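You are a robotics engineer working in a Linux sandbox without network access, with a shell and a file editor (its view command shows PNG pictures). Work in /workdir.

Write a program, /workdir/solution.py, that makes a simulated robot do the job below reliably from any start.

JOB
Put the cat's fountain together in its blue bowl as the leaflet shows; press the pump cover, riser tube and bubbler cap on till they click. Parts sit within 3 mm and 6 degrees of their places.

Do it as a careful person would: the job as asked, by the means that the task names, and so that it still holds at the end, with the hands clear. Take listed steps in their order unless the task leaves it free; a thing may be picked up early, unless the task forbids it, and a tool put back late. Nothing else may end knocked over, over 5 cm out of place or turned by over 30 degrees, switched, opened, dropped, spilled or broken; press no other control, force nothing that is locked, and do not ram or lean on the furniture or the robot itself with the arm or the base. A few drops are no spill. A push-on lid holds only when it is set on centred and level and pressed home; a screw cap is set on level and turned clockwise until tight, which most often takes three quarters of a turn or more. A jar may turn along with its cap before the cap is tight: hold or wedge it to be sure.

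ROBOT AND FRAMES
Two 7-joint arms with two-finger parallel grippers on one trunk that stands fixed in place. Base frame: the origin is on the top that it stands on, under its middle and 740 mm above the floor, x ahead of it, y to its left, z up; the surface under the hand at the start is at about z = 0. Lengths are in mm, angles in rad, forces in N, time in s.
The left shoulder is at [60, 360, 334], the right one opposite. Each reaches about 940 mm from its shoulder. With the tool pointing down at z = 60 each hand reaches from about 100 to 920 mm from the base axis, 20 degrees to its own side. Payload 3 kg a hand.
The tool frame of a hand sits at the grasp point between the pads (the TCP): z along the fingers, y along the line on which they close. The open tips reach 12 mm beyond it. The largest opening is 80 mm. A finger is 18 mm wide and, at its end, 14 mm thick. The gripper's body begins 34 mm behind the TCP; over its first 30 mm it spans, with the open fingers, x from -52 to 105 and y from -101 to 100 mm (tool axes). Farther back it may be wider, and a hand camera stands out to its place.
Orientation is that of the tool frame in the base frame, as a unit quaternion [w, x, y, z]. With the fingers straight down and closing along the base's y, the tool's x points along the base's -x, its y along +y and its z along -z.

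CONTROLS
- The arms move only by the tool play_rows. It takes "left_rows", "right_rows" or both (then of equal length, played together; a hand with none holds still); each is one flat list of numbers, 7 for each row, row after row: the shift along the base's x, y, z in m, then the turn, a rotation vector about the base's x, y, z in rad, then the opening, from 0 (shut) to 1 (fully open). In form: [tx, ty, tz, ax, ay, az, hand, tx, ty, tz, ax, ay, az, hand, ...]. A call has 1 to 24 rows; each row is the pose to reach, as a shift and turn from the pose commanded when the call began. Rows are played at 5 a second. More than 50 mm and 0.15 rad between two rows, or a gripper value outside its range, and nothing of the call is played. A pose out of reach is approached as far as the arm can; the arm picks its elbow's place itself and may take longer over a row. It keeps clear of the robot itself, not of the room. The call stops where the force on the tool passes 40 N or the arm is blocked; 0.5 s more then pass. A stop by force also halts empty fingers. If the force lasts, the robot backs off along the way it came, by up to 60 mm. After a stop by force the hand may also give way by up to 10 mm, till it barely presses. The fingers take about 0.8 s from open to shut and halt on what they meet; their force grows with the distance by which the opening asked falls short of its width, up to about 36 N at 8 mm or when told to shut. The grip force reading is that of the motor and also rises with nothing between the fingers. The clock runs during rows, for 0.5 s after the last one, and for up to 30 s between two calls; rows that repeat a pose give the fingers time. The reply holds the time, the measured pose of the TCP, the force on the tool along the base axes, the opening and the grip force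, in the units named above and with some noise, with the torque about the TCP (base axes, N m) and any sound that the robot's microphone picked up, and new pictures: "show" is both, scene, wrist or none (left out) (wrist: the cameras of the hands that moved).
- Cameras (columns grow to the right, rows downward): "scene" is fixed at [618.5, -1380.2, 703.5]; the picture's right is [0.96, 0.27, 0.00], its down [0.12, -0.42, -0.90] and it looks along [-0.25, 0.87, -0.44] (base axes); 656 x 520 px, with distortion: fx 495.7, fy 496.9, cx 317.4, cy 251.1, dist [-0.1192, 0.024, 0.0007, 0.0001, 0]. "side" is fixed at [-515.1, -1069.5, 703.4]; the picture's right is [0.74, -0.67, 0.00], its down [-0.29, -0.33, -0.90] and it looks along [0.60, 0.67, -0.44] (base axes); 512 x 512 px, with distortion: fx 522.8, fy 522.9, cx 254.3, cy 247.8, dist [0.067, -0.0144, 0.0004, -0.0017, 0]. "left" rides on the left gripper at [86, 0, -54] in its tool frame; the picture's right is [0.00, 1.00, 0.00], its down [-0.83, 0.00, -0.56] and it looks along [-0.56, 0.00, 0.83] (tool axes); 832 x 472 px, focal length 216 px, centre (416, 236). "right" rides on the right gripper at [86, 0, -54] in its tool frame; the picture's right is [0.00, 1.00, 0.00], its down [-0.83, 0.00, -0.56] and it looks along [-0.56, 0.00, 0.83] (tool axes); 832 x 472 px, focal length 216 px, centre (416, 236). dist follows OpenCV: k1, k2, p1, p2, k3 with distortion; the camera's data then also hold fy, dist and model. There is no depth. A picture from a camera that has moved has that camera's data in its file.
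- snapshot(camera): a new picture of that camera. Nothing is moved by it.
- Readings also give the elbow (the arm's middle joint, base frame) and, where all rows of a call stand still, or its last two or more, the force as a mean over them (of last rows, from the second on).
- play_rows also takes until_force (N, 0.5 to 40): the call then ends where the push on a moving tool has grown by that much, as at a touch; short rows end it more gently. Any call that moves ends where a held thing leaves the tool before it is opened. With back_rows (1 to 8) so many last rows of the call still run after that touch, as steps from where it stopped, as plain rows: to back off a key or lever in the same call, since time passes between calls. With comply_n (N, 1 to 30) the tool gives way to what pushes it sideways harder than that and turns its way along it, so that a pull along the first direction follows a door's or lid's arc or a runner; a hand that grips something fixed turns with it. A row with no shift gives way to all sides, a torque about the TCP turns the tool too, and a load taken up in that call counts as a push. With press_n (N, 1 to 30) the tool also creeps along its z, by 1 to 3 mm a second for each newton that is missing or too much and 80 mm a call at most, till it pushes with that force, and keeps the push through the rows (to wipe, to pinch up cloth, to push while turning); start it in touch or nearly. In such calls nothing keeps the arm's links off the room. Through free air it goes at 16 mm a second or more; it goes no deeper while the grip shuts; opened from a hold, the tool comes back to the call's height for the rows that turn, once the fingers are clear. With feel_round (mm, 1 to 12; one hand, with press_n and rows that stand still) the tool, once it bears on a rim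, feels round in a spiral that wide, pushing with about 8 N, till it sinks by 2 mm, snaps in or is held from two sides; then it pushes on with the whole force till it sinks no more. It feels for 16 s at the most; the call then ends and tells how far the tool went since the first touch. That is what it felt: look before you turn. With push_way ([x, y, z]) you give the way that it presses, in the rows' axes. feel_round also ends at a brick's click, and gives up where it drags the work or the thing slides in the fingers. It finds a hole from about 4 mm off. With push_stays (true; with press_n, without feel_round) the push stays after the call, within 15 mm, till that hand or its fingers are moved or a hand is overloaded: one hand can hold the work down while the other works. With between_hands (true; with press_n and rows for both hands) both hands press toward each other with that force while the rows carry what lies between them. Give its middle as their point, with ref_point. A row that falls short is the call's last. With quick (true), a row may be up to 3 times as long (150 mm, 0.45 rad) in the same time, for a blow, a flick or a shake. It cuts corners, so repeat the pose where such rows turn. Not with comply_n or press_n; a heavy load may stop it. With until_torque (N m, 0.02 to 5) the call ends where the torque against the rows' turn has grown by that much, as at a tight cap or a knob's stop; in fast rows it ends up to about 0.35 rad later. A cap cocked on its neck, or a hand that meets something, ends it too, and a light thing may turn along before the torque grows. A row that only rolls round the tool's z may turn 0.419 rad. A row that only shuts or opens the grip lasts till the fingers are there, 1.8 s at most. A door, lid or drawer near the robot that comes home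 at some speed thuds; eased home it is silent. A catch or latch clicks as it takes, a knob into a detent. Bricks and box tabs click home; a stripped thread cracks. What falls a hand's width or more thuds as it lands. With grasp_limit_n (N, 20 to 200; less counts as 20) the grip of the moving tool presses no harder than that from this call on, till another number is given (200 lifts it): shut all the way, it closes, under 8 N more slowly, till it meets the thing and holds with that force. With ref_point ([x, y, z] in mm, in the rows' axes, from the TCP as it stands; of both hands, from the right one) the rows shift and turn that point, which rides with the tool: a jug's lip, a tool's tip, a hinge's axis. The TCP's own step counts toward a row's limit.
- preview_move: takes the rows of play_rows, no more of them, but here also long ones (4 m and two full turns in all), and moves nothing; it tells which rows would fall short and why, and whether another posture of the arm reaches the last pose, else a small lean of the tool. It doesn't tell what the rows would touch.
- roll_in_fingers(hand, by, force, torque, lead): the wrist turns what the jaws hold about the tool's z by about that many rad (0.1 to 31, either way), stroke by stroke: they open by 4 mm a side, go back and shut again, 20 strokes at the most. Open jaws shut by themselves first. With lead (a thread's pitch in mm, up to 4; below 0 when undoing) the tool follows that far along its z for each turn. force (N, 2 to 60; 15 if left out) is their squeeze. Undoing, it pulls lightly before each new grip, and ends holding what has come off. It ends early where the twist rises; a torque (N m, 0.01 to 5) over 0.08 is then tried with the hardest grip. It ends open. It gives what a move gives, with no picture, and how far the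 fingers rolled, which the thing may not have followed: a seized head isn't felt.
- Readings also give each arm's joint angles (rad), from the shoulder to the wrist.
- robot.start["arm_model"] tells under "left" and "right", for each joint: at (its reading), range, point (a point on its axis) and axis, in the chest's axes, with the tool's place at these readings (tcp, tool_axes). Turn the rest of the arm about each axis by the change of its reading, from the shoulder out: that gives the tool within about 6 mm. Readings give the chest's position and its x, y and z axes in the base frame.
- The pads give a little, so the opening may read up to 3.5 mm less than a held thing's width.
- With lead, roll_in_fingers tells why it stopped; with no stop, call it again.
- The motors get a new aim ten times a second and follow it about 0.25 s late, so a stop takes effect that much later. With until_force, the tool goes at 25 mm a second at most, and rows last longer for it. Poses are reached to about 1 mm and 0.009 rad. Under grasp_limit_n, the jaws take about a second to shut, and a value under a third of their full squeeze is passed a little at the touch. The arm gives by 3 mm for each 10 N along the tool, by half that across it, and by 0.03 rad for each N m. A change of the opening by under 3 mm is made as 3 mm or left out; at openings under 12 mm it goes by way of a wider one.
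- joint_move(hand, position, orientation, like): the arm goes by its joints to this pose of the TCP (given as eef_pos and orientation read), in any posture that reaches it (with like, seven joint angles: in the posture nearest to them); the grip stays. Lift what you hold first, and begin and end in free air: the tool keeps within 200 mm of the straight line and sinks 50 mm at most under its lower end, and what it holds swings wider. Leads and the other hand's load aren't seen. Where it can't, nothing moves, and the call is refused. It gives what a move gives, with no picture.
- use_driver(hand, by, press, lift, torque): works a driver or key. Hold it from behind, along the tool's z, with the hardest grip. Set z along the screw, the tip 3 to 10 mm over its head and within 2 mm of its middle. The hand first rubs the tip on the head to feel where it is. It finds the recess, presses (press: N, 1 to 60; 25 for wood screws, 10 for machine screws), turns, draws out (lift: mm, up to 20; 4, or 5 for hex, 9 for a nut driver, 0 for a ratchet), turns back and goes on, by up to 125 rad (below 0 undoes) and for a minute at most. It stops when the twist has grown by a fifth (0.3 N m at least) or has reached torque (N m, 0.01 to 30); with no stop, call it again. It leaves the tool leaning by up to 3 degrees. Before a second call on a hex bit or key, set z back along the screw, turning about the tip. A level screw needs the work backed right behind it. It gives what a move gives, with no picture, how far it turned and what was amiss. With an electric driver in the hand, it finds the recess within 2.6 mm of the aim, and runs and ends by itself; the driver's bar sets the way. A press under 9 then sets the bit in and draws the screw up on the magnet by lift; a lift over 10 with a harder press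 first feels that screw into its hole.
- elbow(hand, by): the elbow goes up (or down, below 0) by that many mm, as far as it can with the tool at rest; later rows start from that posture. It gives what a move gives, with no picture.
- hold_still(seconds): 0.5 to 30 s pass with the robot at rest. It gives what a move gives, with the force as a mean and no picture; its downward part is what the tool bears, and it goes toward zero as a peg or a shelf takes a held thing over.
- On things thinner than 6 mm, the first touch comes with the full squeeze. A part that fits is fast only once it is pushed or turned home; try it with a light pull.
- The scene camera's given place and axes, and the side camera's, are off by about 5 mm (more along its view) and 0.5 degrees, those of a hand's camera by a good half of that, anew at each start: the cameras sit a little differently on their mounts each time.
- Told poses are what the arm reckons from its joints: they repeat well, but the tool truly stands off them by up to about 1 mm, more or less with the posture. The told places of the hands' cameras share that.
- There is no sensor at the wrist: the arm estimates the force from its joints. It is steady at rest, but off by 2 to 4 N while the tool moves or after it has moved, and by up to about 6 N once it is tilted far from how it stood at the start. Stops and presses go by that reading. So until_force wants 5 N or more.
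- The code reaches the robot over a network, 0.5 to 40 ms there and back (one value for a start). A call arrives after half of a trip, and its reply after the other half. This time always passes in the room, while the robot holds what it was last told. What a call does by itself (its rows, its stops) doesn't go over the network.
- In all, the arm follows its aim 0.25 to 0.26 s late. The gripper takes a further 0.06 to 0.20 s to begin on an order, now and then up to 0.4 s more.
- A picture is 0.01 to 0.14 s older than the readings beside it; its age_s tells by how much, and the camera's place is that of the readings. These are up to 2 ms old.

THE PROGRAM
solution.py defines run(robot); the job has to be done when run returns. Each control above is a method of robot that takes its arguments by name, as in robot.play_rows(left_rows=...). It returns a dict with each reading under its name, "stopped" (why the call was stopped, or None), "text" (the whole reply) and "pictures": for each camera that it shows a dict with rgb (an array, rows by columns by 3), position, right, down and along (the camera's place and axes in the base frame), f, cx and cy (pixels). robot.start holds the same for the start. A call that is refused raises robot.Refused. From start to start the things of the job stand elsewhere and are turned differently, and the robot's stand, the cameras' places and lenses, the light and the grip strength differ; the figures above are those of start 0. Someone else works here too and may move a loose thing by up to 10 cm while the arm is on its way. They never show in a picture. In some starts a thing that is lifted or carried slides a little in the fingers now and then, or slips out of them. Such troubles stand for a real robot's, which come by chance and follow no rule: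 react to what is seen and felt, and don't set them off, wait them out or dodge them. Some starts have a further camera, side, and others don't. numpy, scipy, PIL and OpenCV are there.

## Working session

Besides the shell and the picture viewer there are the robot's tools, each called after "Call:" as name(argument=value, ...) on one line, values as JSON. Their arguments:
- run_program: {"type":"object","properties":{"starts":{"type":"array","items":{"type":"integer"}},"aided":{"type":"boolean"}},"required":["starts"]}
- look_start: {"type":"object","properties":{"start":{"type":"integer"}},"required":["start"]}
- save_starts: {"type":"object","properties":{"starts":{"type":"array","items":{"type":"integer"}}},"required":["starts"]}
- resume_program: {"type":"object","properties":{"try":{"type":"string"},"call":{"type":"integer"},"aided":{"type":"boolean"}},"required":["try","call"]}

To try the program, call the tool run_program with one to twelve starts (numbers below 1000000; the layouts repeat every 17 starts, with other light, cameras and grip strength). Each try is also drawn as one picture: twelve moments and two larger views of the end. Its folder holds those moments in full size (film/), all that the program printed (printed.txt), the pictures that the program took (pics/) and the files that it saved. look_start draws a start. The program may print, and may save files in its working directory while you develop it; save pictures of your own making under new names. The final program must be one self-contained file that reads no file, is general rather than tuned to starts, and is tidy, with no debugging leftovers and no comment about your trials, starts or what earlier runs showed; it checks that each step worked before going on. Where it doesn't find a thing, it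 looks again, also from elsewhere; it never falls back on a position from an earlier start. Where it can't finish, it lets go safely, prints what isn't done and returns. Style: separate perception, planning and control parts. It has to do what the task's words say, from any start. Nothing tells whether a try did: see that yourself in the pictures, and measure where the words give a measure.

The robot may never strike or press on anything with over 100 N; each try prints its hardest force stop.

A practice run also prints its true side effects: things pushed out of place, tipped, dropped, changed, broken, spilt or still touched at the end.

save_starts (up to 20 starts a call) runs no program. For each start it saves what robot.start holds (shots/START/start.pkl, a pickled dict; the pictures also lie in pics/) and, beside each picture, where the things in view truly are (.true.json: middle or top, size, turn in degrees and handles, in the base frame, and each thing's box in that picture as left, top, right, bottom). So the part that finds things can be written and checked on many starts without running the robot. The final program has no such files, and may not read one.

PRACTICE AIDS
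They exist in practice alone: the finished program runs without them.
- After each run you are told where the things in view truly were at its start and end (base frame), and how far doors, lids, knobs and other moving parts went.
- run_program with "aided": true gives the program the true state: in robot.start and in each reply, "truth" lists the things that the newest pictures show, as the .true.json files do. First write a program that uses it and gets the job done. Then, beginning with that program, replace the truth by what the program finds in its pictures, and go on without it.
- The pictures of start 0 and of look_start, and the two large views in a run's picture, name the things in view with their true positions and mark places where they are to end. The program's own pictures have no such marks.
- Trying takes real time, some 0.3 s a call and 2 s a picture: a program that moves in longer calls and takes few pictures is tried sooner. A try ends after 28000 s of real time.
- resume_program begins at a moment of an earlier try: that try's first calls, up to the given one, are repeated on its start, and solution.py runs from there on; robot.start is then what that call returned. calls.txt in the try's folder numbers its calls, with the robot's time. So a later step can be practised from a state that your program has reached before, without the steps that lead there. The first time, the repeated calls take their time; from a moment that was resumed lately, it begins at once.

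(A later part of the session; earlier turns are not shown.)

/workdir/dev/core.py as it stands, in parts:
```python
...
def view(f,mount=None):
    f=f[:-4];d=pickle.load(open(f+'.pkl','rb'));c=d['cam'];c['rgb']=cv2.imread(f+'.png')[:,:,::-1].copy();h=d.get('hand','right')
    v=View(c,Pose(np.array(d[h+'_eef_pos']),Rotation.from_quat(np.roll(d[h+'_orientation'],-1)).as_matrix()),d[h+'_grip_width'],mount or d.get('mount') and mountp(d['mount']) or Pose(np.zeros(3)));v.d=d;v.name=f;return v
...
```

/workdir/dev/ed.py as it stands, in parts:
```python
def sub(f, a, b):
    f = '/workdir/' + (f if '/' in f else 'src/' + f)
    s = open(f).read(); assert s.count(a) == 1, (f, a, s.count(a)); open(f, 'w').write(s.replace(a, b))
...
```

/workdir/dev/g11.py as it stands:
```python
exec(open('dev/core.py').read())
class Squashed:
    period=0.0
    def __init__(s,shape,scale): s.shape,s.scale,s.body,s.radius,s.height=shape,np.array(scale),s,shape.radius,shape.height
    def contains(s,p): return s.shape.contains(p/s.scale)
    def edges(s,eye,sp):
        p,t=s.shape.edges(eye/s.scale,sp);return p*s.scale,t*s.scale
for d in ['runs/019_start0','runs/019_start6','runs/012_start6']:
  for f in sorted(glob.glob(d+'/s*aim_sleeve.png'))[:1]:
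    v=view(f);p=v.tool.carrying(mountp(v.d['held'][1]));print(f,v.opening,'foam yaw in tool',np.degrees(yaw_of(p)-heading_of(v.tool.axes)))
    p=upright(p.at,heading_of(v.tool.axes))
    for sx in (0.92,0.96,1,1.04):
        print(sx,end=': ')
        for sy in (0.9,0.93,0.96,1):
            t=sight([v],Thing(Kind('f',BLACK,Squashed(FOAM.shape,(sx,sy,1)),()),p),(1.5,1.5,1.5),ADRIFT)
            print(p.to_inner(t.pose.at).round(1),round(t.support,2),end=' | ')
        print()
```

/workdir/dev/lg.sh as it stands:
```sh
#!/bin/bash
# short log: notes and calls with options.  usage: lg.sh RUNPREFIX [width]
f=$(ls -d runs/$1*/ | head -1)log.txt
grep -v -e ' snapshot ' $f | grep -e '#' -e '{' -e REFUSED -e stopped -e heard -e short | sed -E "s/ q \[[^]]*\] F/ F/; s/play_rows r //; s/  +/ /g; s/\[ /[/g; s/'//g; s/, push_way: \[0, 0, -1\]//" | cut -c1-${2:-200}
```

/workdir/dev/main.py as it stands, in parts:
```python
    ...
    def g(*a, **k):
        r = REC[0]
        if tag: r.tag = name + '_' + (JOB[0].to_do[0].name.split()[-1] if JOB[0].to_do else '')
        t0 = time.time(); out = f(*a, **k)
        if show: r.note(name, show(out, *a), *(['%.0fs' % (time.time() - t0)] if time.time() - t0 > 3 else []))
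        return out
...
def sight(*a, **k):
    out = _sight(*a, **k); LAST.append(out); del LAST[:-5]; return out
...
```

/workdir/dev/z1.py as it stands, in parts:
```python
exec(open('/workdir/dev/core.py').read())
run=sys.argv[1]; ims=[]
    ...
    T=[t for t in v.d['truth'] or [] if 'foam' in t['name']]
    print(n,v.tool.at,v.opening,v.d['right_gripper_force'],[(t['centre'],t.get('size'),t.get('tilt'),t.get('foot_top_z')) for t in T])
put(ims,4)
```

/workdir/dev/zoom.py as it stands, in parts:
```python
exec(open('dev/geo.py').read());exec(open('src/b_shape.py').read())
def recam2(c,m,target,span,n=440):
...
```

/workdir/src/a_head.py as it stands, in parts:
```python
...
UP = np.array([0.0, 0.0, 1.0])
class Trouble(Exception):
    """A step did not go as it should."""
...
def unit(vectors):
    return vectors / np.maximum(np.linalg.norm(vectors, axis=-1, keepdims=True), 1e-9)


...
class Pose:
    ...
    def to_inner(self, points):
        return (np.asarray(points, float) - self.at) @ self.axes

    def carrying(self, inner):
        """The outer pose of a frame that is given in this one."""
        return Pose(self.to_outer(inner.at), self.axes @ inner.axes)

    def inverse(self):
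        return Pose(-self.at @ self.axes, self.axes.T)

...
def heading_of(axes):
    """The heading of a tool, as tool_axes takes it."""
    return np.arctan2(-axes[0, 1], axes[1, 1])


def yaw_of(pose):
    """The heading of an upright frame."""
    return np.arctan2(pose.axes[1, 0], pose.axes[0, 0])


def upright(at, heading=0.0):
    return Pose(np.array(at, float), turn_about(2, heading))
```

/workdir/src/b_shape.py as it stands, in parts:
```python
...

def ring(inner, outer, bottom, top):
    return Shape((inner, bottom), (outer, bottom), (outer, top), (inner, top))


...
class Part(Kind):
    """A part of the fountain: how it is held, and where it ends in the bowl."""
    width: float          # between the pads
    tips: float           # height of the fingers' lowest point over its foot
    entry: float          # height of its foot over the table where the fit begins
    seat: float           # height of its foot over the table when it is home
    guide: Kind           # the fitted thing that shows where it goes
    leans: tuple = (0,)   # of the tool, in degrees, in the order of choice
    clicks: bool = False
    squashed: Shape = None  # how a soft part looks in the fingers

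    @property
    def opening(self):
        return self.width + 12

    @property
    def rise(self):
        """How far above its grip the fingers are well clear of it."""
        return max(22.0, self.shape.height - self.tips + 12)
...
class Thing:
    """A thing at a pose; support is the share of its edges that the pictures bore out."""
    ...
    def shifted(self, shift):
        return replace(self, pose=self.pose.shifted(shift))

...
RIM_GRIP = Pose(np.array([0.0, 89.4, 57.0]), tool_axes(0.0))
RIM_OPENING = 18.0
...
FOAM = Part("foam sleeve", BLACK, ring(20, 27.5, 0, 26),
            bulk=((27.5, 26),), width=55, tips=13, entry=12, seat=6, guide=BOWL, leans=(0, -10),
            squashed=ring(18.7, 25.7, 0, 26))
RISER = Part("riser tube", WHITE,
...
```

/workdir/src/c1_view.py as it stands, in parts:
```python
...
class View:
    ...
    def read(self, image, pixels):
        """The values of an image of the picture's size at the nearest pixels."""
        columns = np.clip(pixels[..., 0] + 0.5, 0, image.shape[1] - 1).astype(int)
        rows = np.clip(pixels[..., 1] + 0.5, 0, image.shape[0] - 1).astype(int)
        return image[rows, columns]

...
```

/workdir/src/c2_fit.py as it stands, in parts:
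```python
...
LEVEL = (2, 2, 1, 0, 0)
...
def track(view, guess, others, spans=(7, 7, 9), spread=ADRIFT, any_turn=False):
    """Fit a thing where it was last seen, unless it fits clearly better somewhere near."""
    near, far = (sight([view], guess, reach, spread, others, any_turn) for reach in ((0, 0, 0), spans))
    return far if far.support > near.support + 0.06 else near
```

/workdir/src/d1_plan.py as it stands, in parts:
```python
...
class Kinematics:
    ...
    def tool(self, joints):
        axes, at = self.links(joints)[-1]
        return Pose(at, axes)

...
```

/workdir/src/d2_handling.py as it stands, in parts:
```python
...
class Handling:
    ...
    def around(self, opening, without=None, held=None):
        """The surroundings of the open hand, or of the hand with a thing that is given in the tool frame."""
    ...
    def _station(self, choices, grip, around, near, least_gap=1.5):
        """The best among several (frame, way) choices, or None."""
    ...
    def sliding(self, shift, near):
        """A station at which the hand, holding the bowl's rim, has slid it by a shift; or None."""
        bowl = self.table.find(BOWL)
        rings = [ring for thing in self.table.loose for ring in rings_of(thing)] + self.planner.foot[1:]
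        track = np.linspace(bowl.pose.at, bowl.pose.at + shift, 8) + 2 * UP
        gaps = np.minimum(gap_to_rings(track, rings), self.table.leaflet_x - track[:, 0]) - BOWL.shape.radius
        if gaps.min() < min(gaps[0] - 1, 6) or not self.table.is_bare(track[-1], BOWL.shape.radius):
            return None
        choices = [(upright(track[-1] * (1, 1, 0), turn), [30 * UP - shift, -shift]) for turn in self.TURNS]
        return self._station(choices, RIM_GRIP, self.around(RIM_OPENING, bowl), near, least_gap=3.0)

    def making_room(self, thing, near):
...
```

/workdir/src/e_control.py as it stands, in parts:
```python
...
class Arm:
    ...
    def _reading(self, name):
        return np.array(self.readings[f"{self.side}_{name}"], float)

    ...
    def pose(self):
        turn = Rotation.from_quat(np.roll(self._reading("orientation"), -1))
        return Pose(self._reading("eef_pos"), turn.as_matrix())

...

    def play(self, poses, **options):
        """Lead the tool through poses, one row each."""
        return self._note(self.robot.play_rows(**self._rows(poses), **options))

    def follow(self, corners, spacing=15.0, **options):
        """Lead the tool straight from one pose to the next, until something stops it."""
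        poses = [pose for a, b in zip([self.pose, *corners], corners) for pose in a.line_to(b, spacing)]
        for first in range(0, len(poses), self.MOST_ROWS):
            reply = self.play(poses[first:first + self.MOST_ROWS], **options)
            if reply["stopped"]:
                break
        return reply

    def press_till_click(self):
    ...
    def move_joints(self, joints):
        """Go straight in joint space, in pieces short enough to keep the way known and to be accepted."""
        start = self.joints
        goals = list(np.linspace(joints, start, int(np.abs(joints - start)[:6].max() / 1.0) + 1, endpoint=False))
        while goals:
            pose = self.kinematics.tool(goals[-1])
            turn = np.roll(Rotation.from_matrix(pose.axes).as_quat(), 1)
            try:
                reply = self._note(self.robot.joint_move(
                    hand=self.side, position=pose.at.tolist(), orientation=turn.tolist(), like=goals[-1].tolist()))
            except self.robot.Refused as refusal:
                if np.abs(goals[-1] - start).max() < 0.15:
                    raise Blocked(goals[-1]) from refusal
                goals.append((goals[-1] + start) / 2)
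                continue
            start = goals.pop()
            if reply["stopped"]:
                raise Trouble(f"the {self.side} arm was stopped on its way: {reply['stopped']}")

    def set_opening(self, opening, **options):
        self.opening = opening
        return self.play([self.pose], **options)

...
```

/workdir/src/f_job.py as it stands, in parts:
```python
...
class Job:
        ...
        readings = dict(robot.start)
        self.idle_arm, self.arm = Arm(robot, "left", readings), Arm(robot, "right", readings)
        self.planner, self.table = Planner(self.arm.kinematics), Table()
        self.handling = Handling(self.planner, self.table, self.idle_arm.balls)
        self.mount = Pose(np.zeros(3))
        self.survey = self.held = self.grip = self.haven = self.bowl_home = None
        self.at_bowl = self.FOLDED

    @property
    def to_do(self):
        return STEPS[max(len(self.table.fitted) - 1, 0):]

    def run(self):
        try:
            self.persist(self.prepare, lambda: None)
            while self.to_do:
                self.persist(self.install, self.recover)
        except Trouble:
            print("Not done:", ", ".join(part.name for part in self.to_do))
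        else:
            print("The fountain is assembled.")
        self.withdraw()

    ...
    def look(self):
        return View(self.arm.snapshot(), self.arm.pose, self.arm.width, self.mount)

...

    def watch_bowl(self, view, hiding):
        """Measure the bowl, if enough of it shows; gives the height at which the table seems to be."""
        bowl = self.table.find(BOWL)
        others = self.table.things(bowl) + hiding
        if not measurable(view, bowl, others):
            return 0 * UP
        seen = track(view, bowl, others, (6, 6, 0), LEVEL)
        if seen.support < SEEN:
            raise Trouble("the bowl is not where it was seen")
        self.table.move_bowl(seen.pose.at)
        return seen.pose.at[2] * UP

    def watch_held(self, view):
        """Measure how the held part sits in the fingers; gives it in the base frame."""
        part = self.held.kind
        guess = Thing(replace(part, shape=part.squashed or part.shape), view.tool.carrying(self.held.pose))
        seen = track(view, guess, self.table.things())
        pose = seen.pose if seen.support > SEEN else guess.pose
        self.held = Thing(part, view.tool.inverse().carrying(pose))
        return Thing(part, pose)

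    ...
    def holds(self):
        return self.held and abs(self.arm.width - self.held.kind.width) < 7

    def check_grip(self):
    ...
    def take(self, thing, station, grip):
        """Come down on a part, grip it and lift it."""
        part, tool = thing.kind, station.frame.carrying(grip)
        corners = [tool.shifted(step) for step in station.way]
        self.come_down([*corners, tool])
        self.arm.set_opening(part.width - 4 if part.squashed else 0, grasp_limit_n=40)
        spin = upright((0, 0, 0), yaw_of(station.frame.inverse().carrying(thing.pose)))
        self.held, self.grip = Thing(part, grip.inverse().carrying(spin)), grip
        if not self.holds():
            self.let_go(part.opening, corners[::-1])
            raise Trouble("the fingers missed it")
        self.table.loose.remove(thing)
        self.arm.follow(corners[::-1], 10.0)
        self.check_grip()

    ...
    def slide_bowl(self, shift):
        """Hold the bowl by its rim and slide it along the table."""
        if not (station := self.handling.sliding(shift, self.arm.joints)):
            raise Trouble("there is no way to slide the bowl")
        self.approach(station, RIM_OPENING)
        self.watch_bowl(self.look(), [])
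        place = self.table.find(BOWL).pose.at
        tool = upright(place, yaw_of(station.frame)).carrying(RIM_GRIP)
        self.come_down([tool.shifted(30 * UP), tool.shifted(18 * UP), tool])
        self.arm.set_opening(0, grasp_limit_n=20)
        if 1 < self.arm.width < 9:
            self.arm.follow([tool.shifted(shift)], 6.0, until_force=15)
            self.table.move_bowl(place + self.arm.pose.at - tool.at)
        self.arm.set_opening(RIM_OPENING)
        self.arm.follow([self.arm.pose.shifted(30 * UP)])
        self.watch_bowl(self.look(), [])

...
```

```bash
cd /workdir; sed -i 's#^f=.*#f=runs/$1/log.txt#' dev/lg.sh; for r in 019_start0 019_start6 020_start9 021_start1 021_start3 021_start4 021_start16 021_start12; do echo == $r; dev/lg.sh $r 170 2>/dev/null| grep -v 'route [0-9]' | sed -n '/===== sleev/,/===== tube/p' | grep -v -e '# aim' -e ===== -e confirm | sed -E 's/ F \[[^]]*\]//; s/stopped in row [0-9]* \(right hand\): the//; s/force on the tool changed.*/FORCE/; s/\{until_force: /{/; s/watch_held sleev//'| tail -n +2 | head -9; done
```

```text
== 019_start0
88 t 123.8 [226.0, -563.8, 24.4] w 51.7 2.1 {grasp_limit_n: 40} 
 # watch_held in grip [7.35 0.15 -3.73] [-1.74 -0.01] s0.67 
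 # find_seat [294.2 -346.3 6. ] | bowl [294.2 -346.3 0. ] tilt0.0 s0.66
94 t 131.6 [295.9, -340.4, 47.8] w 51.7 1.6 {10} 
 # watch_held in grip [7.33 0.44 -3.63] [-1.59 0.03] s0.61 
 # find_seat [294.5 -346.3 5.9] | bowl [294.5 -346.3 -0.1] tilt0.0 s0.66
97 t 135.2 [295.6, -339.5, 33.0] w 54.6 14.9 {15} 
 # find_seat [294.3 -346.4 5.9] | bowl [294.3 -346.4 -0.1] tilt0.0 s0.68
 # check_seated sleev [293.6 -346.2 5.8] tilt0.0 s0.89; sleev [293.6 -346.2 5.8] tilt0.0 s0.89 T[294.0, -346.0] z6.0 t0
== 019_start6
83 t 116.8 [212.9, -579.1, 24.2] w 51.1 1.3 {grasp_limit_n: 40} 
 # watch_held in grip [4.63 -0.58 -3.65] [-1.91 0.16] s0.69 
 # find_seat [310.8 -348. 5.8] | bowl [310.8 -348. -0.2] tilt0.0 s0.60
89 t 124.4 [313.2, -345.1, 47.8] w 51.8 3.7 {10} 
 # watch_held in grip [2.71 -0.49 -1.84] [-3.45 -0.13] s0.72 
 # find_seat [310.5 -348. 5.9] | bowl [310.5 -348. -0.1] tilt0.0 s0.64
92 t 127.7 [310.9, -347.7, 31.7] w 54.5 16.6 {15} 
 # find_seat [310.6 -348.2 6. ] | bowl [310.6 -348.2 -0. ] tilt0.0 s0.61
 # check_seated sleev [310.9 -347.6 6. ] tilt0.1 s0.82; sleev [310.9 -347.6 6. ] tilt0.1 s0.82 T[311.0, -348.0] z6.0 t0
== 020_start9
118 t 174.7 [200.5, -554.2, 23.8] w 51.5 2.6 {grasp_limit_n: 40} 
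 #  in grip [-2.57 -0.26 1.89] [-1.26 0.02] s0.69 0.68
124 t 183.0 [306.5, -350.2, 42.0] w 52.5 5.4 {10} 
 #  in grip [-4.67 -0.64 3.16] [-0.64 -0.04] s0.69 0.70
127 t 185.9 [304.6, -350.2, 31.5] w 53.0 12.4 {15}  FORCE
 #  in grip [-4.67 -0.64 3.16] [-0.64 -0.04] s0.27 0.34
131 t 190.1 [303.7, -349.5, 26.1] w 53.2 11.8 {15} 
132 t 190.8 [303.3, -350.6, 25.8] w 63.2 0.0  force on the tool passed its limit at 54 N (the reading 
 # check_seated sleev [308.7 -349.5 5.6] tilt0.2 s0.80; sleev [308.7 -349.5 5.6] tilt0.2 s0.80 T[310.0, -350.0] z6.0 t0
== 021_start1
196 t 287.7 [219.8, -539.6, 24.5] w 51.0 1.5 {grasp_limit_n: 40}  held thing left the tool; the commanded pose is now 
 #  in grip [-2.17 -0.22 0.62] [-1.68 0.22] s0.71 0.71
202 t 297.3 [312.9, -355.4, 43.8] w 52.5 6.9 {10} 
 #  in grip [-4.63 0.04 2.25] [-0.78 0.07] s0.67 0.67
205 t 300.4 [312.0, -357.4, 27.0] w 53.1 13.1 {15} 
 # check_seated sleev [312.5 -353.5 5.7] tilt0.1 s0.91; sleev [312.5 -353.5 5.6] tilt0.1 s0.91 T[313.0, -353.0] z6.0 t0
== 021_start3
225 t 323.3 [224.5, -562.5, 24.1] w 51.1 1.8 {grasp_limit_n: 40} 
226 t 324.5 [225.4, -562.1, 49.0] w 51.1 1.3  held thing left the tool; the commanded pose is now the 
 #  in grip [-0.73 -0.62 -0.11] [-1.92 -0.04] s0.55 0.51
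230 t 330.2 [283.9, -350.0, 43.9] w 53.2 6.6 {10} 
 #  in grip [-4.92 -0.7 2.33] [-0.62 -0.09] s0.67 0.67
233 t 333.6 [281.8, -351.6, 32.3] w 54.6 12.8 {15}  FORCE
 #  in grip [-8.06 -0.71 3.03] [4.91 0.08] s0.64 0.32
237 t 337.1 [280.1, -353.0, 32.4] w 54.6 13.3 {15}  FORCE
 #  in grip [-8.06 -0.71 3.03] [4.91 0.08] s0.29 0.33
== 021_start4
125 t 178.1 [222.1, -572.4, 24.4] w 51.6 3.0 {grasp_limit_n: 40} 
 #  in grip [-1.8 0.47 -1.07] [-1.38 0.1 ] s0.25 0.68
131 t 185.9 [307.4, -354.1, 44.9] w 52.8 6.2 {10} 
 #  in grip [-4.49 0.59 -0.74] [-0.52 0.22] s0.64 0.64
134 t 188.9 [306.3, -353.7, 30.3] w 52.8 6.6 {15} 
 # check_seated sleev [309.5 -352.8 5.8] tilt0.2 s0.82; sleev [309.4 -352.9 5.7] tilt0.0 s0.83 T[309.0, -352.0] z6.0 t0
== 021_start16
240 t 354.2 [225.2, -563.4, 24.4] w 51.5 1.9 {grasp_limit_n: 40} 
 #  in grip [-4.72 -0.55 0.89] [-0.35 0.14] s0.57 0.73
245 t 361.0 [308.9, -349.6, 42.6] w 52.5 7.0 {10} 
 #  in grip [-6.11 -0.08 1.01] [-0.15 -0.03] s0.70 0.70
248 t 364.1 [309.1, -349.4, 28.0] w 53.1 8.7 {15} 
 # check_seated sleev [312.6 -351.3 5.9] tilt0.0 s0.80; sleev [312.6 -351.3 6. ] tilt0.1 s0.83 T[312.0, -351.0] z6.0 t0
== 021_start12
160 t 222.8 [226.1, -562.6, 24.4] w 51.5 3.2 {grasp_limit_n: 40}  held thing left the tool; the commanded pose is now
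161 t 224.2 [225.3, -563.0, 49.0] w 51.5 2.2  held thing left the tool; the commanded pose is now the 
 #  in grip [0.12 -0.37 -0.66] [-1.79 -0.15] s0.43 0.40
165 t 229.7 [318.1, -349.9, 44.8] w 52.9 6.9 {10} 
 #  in grip [-3.22 -0.42 1.58] [-1.08 -0.36] s0.57 0.57
168 t 233.1 [315.9, -350.8, 29.1] w 54.9 12.1 {15} 
 # check_seated sleev [317.9 -349.8 5.8] tilt0.4 s0.72; sleev [317.7 -349.8 5.6] tilt0.5 s0.73 T[318.0, -350.0] z6.0 t0
```

```bash
cd /workdir; for r in 021_start1 021_start3 021_start14 021_start16; do echo == $r; grep -B7 'TROUBLE the bowl' runs/$r/log.txt | grep -v 'route [0-9]' | sed -E "s/ q \[[^]]*\] F/ F/; s/play_rows r //; s/  +/ /g; s/\[ /[/g" | cut -c1-190 | head -17; done
```

```text
== 021_start1
33 snapshot s033_slide_bowl_motor
34 t 51.4 [264.7, -427.2, 57.7] F [0.1, -0.4, -0.2] w 17.8 0.0 {'until_force': 10} 
35 t 53.2 [265.2, -427.5, 57.8] F [-0.2, -0.3, -0.3] w 5.2 20.3 {'grasp_limit_n': 20} 
36 t 57.0 [331.6, -445.4, 55.8] F [-3.1, 2.1, -0.3] w 7.3 21.1 {'until_force': 15} 
37 t 57.9 [332.0, -446.0, 56.7] F [-0.4, 1.9, -0.4] w 18.3 0.1 
38 t 59.0 [332.5, -446.1, 87.3] F [-1.5, 1.4, -1.4] w 18.3 0.0 
39 snapshot s039_slide_bowl_motor
 # !!!!! TROUBLE the bowl is not where it was seen | last: bowl [375.9 -367.8 0.3] tilt0.0 s0.17; bowl [370.9 -365. 0.5] tilt0.0 s0.21
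--
105 snapshot s105_slide_bowl_impeller
106 t 159.0 [443.6, -293.1, 56.6] F [-0.3, 1.2, 2.3] w 18.1 0.1 {'until_force': 10} 
107 t 160.3 [443.7, -292.9, 56.6] F [0.1, 2.4, 2.0] w 4.6 18.0 {'grasp_limit_n': 20} 
108 t 165.2 [353.3, -273.3, 56.6] F [1.8, 0.8, 0.0] w 6.5 18.5 {'until_force': 15} 
109 t 166.1 [353.4, -273.2, 57.6] F [0.3, 1.6, 0.3] w 18.5 0.0 
110 t 167.0 [352.5, -273.2, 87.3] F [-0.3, 1.0, -1.5] w 18.5 0.0 
111 snapshot s111_slide_bowl_impeller
 # !!!!! TROUBLE the bowl is not where it was seen | last: bowl [308.8 -350.5 0. ] tilt0.0 s0.19; bowl [313.7 -353.1 0.3] tilt0.0 s0.23
== 021_start3
48 snapshot s048_slide_bowl_motor
49 t 68.6 [272.1, -442.8, 56.8] F [-0.5, 0.5, 0.0] w 18.5 0.0 {'until_force': 10} 
50 t 69.9 [272.1, -443.0, 57.3] F [-0.1, -2.2, 1.7] w 5.2 24.1 {'grasp_limit_n': 20} 
51 t 72.2 [310.0, -463.6, 56.6] F [-3.9, 1.3, 1.4] w 6.3 24.2 {'until_force': 15} 
52 t 73.5 [309.9, -463.6, 56.5] F [-1.0, -0.2, 0.0] w 18.2 0.0 
53 t 74.6 [311.1, -464.3, 86.9] F [1.5, -1.4, -0.7] w 18.2 0.0 
54 snapshot s054_slide_bowl_motor
 # !!!!! TROUBLE the bowl is not where it was seen | last: bowl [332.9 -377.3 0.3] tilt0.0 s0.16; bowl [328.6 -375.8 0.8] tilt0.0 s0.19
== 021_start14
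33 snapshot s033_slide_bowl_motor
34 t 52.6 [265.9, -426.0, 56.7] F [-0.4, 0.9, 1.2] w 18.3 0.1 {'until_force': 10} 
35 t 54.6 [265.5, -426.4, 56.7] F [-0.5, -0.1, 2.6] w 5.5 22.3 {'grasp_limit_n': 20} 
36 t 57.9 [332.3, -442.7, 56.0] F [-4.1, 2.0, 0.0] w 7.5 21.5 {'until_force': 15} 
37 t 58.8 [332.7, -443.9, 57.0] F [-1.4, -0.4, 0.0] w 18.5 0.0 
38 t 60.0 [332.6, -443.6, 87.3] F [-0.1, -0.7, -0.3] w 18.5 0.1 
39 snapshot s039_slide_bowl_motor
 # !!!!! TROUBLE the bowl is not where it was seen | last: bowl [376.3 -365.6 0.5] tilt0.0 s0.16; bowl [372.8 -361.3 0.2] tilt0.0 s0.15
--
91 snapshot s091_slide_bowl_impeller
92 t 137.7 [316.2, -435.7, 57.5] F [1.0, 0.3, 1.3] w 18.3 0.1 {'until_force': 10} 
93 t 139.7 [316.1, -436.0, 57.4] F [-0.6, -0.1, 2.9] w 4.8 22.5 {'grasp_limit_n': 20} 
94 t 142.8 [266.2, -426.3, 56.4] F [2.9, 0.0, 0.4] w 5.7 22.1 {'until_force': 15} 
95 t 143.7 [266.0, -426.3, 56.4] F [-0.6, -1.0, -0.7] w 17.6 0.0 
96 t 144.8 [265.6, -425.7, 87.6] F [0.2, -0.1, -1.8] w 17.6 0.1 
97 snapshot s097_slide_bowl_impeller
 # !!!!! TROUBLE the bowl is not where it was seen | last: bowl [310.9 -349.7 0. ] tilt0.0 s0.18; bowl [316.5 -352.3 -0.3] tilt0.0 s0.23
== 021_start16
33 snapshot s033_slide_bowl_motor
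34 t 55.8 [267.5, -427.9, 57.4] F [1.5, -0.8, 0.2] w 18.2 0.1 {'until_force': 10} 
35 t 57.9 [266.9, -428.0, 57.5] F [-0.1, 1.5, 0.6] w 5.4 21.1 {'grasp_limit_n': 20} 
36 t 61.7 [336.3, -427.6, 56.2] F [-1.4, 2.7, -1.2] w 7.0 21.3 {'until_force': 15} 
37 t 62.6 [337.4, -428.3, 56.7] F [0.6, 1.3, -2.0] w 18.2 0.0 
38 t 63.7 [337.1, -427.9, 86.9] F [-0.5, 0.9, -0.5] w 18.2 0.1 
39 snapshot s039_slide_bowl_motor
 # !!!!! TROUBLE the bowl is not where it was seen | last: bowl [380.3 -350.8 0.7] tilt0.0 s0.22; bowl [376.5 -349. 0.4] tilt0.0 s0.24
--
104 snapshot s104_slide_bowl_impeller
105 t 161.4 [452.6, -289.2, 57.6] F [-0.1, -0.3, -0.7] w 18.2 0.1 {'until_force': 10} 
106 t 163.5 [452.4, -289.2, 57.5] F [-0.3, -0.1, -0.5] w 4.2 21.2 {'grasp_limit_n': 20} 
107 t 168.4 [356.0, -272.7, 56.3] F [3.4, 1.1, -0.8] w 6.4 19.9 {'until_force': 15} 
108 t 169.3 [355.8, -272.6, 57.4] F [0.3, -0.1, -0.3] w 18.2 0.0 
109 t 170.5 [356.0, -272.4, 87.2] F [-0.9, 1.3, -2.2] w 18.2 0.0 
110 snapshot s110_slide_bowl_impeller
 # !!!!! TROUBLE the bowl is not where it was seen | last: bowl [311.9 -349.7 0.4] tilt0.0 s0.15; bowl [316.2 -351.7 -0.4] tilt0.0 s0.16
```

```bash
cd /workdir; cat > dev/f1.py <<'E'
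exec(open('/workdir/dev/core.py').read())
class Scaled:
    def __init__(s,shape,k): s.shape=shape; s.k=np.array(k); s.radius=shape.radius; s.height=shape.height; s.period=0; s.body=s
    def contains(s,p): return s.shape.contains(p/s.k)
    def edges(s,eye,sp):
        p,t=s.shape.edges(eye/s.k,sp); return p*s.k,unit(t*s.k)
for f in sorted(glob.glob('runs/02[01]_*/s*aim_sleeve.png')):
    v=view(f); T=[t for t in v.d['truth'] if 'foam' in t['name']]
    if not T or abs(T[0]['centre'][0]-v.tool.at[0])>20 or T[0].get('tilt',0)>3: continue
    foot=np.r_[T[0]['centre'][:2],np.mean(T[0]['foot_top_z'])-13]
    h=heading_of(v.tool.axes); g=upright(foot,h); res=[]
    for kx in np.arange(.9,1.07,.02):
      for ky in np.arange(.88,1.03,.02):
        s=sight([v],Thing(replace(FOAM,shape=Scaled(FOAM.shape,(kx,ky,1))),g),(0,0,0),(1,1,.3,2,2))
        res.append((s.support,kx,ky,g.to_inner(s.pose.at)))
    b=max(res,key=lambda r:r[0]); print(f[5:22],v.opening,v.d['right_gripper_force'],'s%.2f kx%.2f ky%.2f -> %.1f %.1f'%(*b[:3],b[1]*55,b[2]*55),b[3],'true in grip',upright(v.tool.at,h).to_inner(foot))
E
python3 dev/f1.py
```

```text
020_start9/s123_a 51.5 2.9 s0.69 kx1.02 ky0.98 -> 56.1 53.9 [ 1.54 -0.23 -0.72] true in grip [ -0.4  -0.1 -23.9]
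020_start9/s125_a 52.5 5.4 s0.70 kx1.00 ky1.00 -> 55.0 55.0 [ 0.59 -0.32 -0.22] true in grip [ -0.5  -0.2 -24. ]
021_start1/s201_a 51.0 0.5 s0.79 kx1.04 ky0.96 -> 57.2 52.8 [ 1.68 -0.36 -0.87] true in grip [ -1.07   0.12 -24.5 ]
021_start1/s203_a 52.5 6.9 s0.67 kx0.94 ky0.96 -> 51.7 52.8 [-1.86  0.27  1.32] true in grip [ -1.38  -0.26 -24.3 ]
021_start12/s164_ 51.0 0.8 s0.55 kx0.96 ky0.92 -> 52.8 50.6 [-1.07 -0.57  0.36] true in grip [  0.9    0.28 -25.  ]
021_start12/s166_ 52.9 6.9 s0.55 kx1.00 ky0.98 -> 55.0 53.9 [-0.31 -0.67 -0.15] true in grip [  0.12   0.07 -24.8 ]
021_start14/s235_ 49.5 2.4 s0.68 kx0.98 ky0.90 -> 53.9 49.5 [-1.14 -0.72  0.09] true in grip [  1.34  -0.08 -23.9 ]
021_start14/s237_ 51.9 13.7 s0.69 kx1.00 ky0.96 -> 55.0 52.8 [-1.27 -1.05  0.3 ] true in grip [  0.29   0.3  -23.9 ]
021_start14/s333_ 49.5 0.9 s0.66 kx1.00 ky0.92 -> 55.0 50.6 [-0.41 -1.21  0.12] true in grip [ -1.14   0.43 -23.9 ]
021_start14/s335_ 51.7 11.6 s0.68 kx1.04 ky1.00 -> 57.2 55.0 [ 0.82 -0.99 -1.04] true in grip [ -1.98   0.56 -23.4 ]
021_start16/s244_ 52.5 5.5 s0.78 kx1.00 ky0.98 -> 55.0 53.9 [-1.19 -0.51  0.03] true in grip [  0.17   0.1  -25.6 ]
021_start16/s246_ 52.5 7.0 s0.70 kx0.96 ky0.98 -> 52.8 53.9 [-2.09 -0.29  0.8 ] true in grip [ -0.29   0.3  -26.1 ]
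021_start3/s229_a 51.1 0.4 s0.66 kx0.96 ky0.90 -> 52.8 49.5 [-2.21 -0.8   0.54] true in grip [ -0.71   0.14 -23.6 ]
021_start3/s231_a 53.2 6.6 s0.68 kx0.96 ky0.96 -> 52.8 52.8 [-3.12 -0.7   0.91] true in grip [ -0.07   0.07 -23.9 ]
021_start4/s130_a 51.6 2.4 s0.70 kx1.02 ky0.96 -> 56.1 52.8 [ 1.02  1.59 -0.81] true in grip [ -0.02  -1.03 -26.1 ]
021_start4/s132_a 52.8 6.2 s0.67 kx1.00 ky1.00 -> 55.0 55.0 [-0.31  1.02 -0.59] true in grip [  0.3   -0.29 -27.4 ]
```

```bash
cd /workdir; python3 - <<'E'
exec(open('dev/ed.py').read())
sub('b_shape.py','''def ring(inner, outer, bottom, top):''','''class Squashed:
    """A round shape that is narrowed to a width along its y."""
    period = 0.0

    def __init__(self, shape, width):
        self.body, self.shape, self.radius, self.height = self, shape, shape.radius, shape.height
        self.scale = np.array([1, min(width / 2 / shape.radius, 1), 1])

    def contains(self, points):
        return self.shape.contains(points / self.scale)

    def edges(self, eye, spacing):
        points, tangents = self.shape.edges(eye / self.scale, spacing)
        return points * self.scale, unit(tangents * self.scale)


def ring(inner, outer, bottom, top):''')
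sub('b_shape.py','''    squashed: Shape = None  # how a soft part looks in the fingers
''','''    soft: bool = False
''')
sub('b_shape.py','''leans=(0, -10),
            squashed=ring(18.7, 25.7, 0, 26))''','''leans=(0, -10), soft=True)''')
sub('f_job.py','''        guess = Thing(replace(part, shape=part.squashed or part.shape), view.tool.carrying(self.held.pose))
''','''        shape = Squashed(part.shape, view.opening + 1.2) if part.soft else part.shape
        guess = Thing(replace(part, shape=shape), view.tool.carrying(self.held.pose))
''')
sub('f_job.py','''        self.arm.set_opening(part.width - 4 if part.squashed else 0, grasp_limit_n=40)
        spin = upright((0, 0, 0), yaw_of(station.frame.inverse().carrying(thing.pose)))
''','''        for opening in (part.width + 2, part.width - 6) if part.soft else (0,):
            self.arm.set_opening(opening, grasp_limit_n=40)
        spin = upright((0, 0, 0), yaw_of(station.frame.inverse().carrying(thing.pose)) if part.shape.period else 0)
''')
sub('f_job.py','''        return self.held and abs(self.arm.width - self.held.kind.width) < 7
''','''        return self.held and self.arm.grips and -9 < self.arm.width - self.held.kind.width < 7
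''')
sub('e_control.py','''    @property
    def balls(self):''','''    @property
    def grips(self):
        """Whether the fingers press on something between them."""
        return self.width > 2 and self._reading("gripper_force") > 0.8

    @property
    def balls(self):''')
sub('e_control.py','''        for first in range(0, len(poses), self.MOST_ROWS):
            reply = self.play(poses[first:first + self.MOST_ROWS], **options)
            if reply["stopped"]:
                break
        return reply
''','''        while True:
            rows, poses = poses[:self.MOST_ROWS], poses[self.MOST_ROWS:]
            reply = self.play(rows, **options)
            if self._false_alarm(reply):
                poses = rows[np.argmin([np.linalg.norm(row.at - self.pose.at) for row in rows]):][1:] + poses
            elif reply["stopped"]:
                return reply
            if not poses:
                return reply
''')
sub('e_control.py','''    def play(self, poses, **options):''','''    def _false_alarm(self, reply):
        """Whether a move was stopped for a lost load that is still in the fingers, as a soft one may be."""
        return "held thing left" in (reply["stopped"] or "") and self.grips

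    def play(self, poses, **options):''')
sub('e_control.py','''            start = goals.pop()
            if reply["stopped"]:
                raise Trouble(f"the {self.side} arm was stopped on its way: {reply['stopped']}")
''','''            if self._false_alarm(reply):
                continue
            if reply["stopped"]:
                raise Trouble(f"the {self.side} arm was stopped on its way: {reply['stopped']}")
            start = goals.pop()
''')
sub('f_job.py','''    def watch_bowl(self, view, hiding):''','''    def watch_bowl(self, view, hiding, span=6):''')
sub('f_job.py','''others, (6, 6, 0), LEVEL)''','''others, (span, span, 0), LEVEL)''')
sub('f_job.py','''        self.arm.follow([self.arm.pose.shifted(30 * UP)])
        self.watch_bowl(self.look(), [])''','''        self.arm.follow([self.arm.pose.shifted(30 * UP)])
        self.watch_bowl(self.look(), [], span=22)''')
sub('d2_handling.py','''        choices = [(upright(track[-1] * (1, 1, 0), turn), [30 * UP - shift, -shift]) for turn in self.TURNS]
        return self._station(choices, RIM_GRIP, self.around(RIM_OPENING, bowl), near, least_gap=3.0)
''','''        ahead, around = np.arctan2(shift[1], shift[0]) - np.pi / 2, self.around(RIM_OPENING, bowl)
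        stations = (self._station([(upright(track[-1] * (1, 1, 0), ahead + turn), [30 * UP - shift, -shift])
                                   for turn in turns], RIM_GRIP, around, near, least_gap=3.0)
                    for turns in (self.TURNS[[0, 1, -1]], self.TURNS[[11, 12, 13]], self.TURNS))
        return next(filter(None, stations), None)
''')
sub('d2_handling.py','''        """A station at which the hand, holding the bowl's rim, has slid it by a shift; or None."""''','''        """A station at which the hand, holding the bowl's rim, has slid it by a shift; or None.

        It holds the bowl at the front or else at the back if it can, so that the bowl does not swing round.
        """''')
E
grep -n squashed src/*.py; python3 build.py dev/rec.py dev/main.py; python3 -c "import solution"; time python3 dev/p1.py 1 16 2>&1 | tail -40 | cut -c1-150
```

```text
1 9 ['moto stage [ 68. -18.] l-55 back4 gaps[10.2  1.9] d70 2s ', 'back', 'impe stage  l-45 back0 gaps[13.2  1.1] d45 0s ']
16 10 ['moto stage [70.  0.] l-55 back4 gaps[3.9 1.8] d70 2s ', 'back', 'impe stage [68. 18.] l-55 back8 gaps[11.4  0.6] d70 1s ', 'back']
real	0m19.311s
user	0m18.921s
sys	0m0.577s
```

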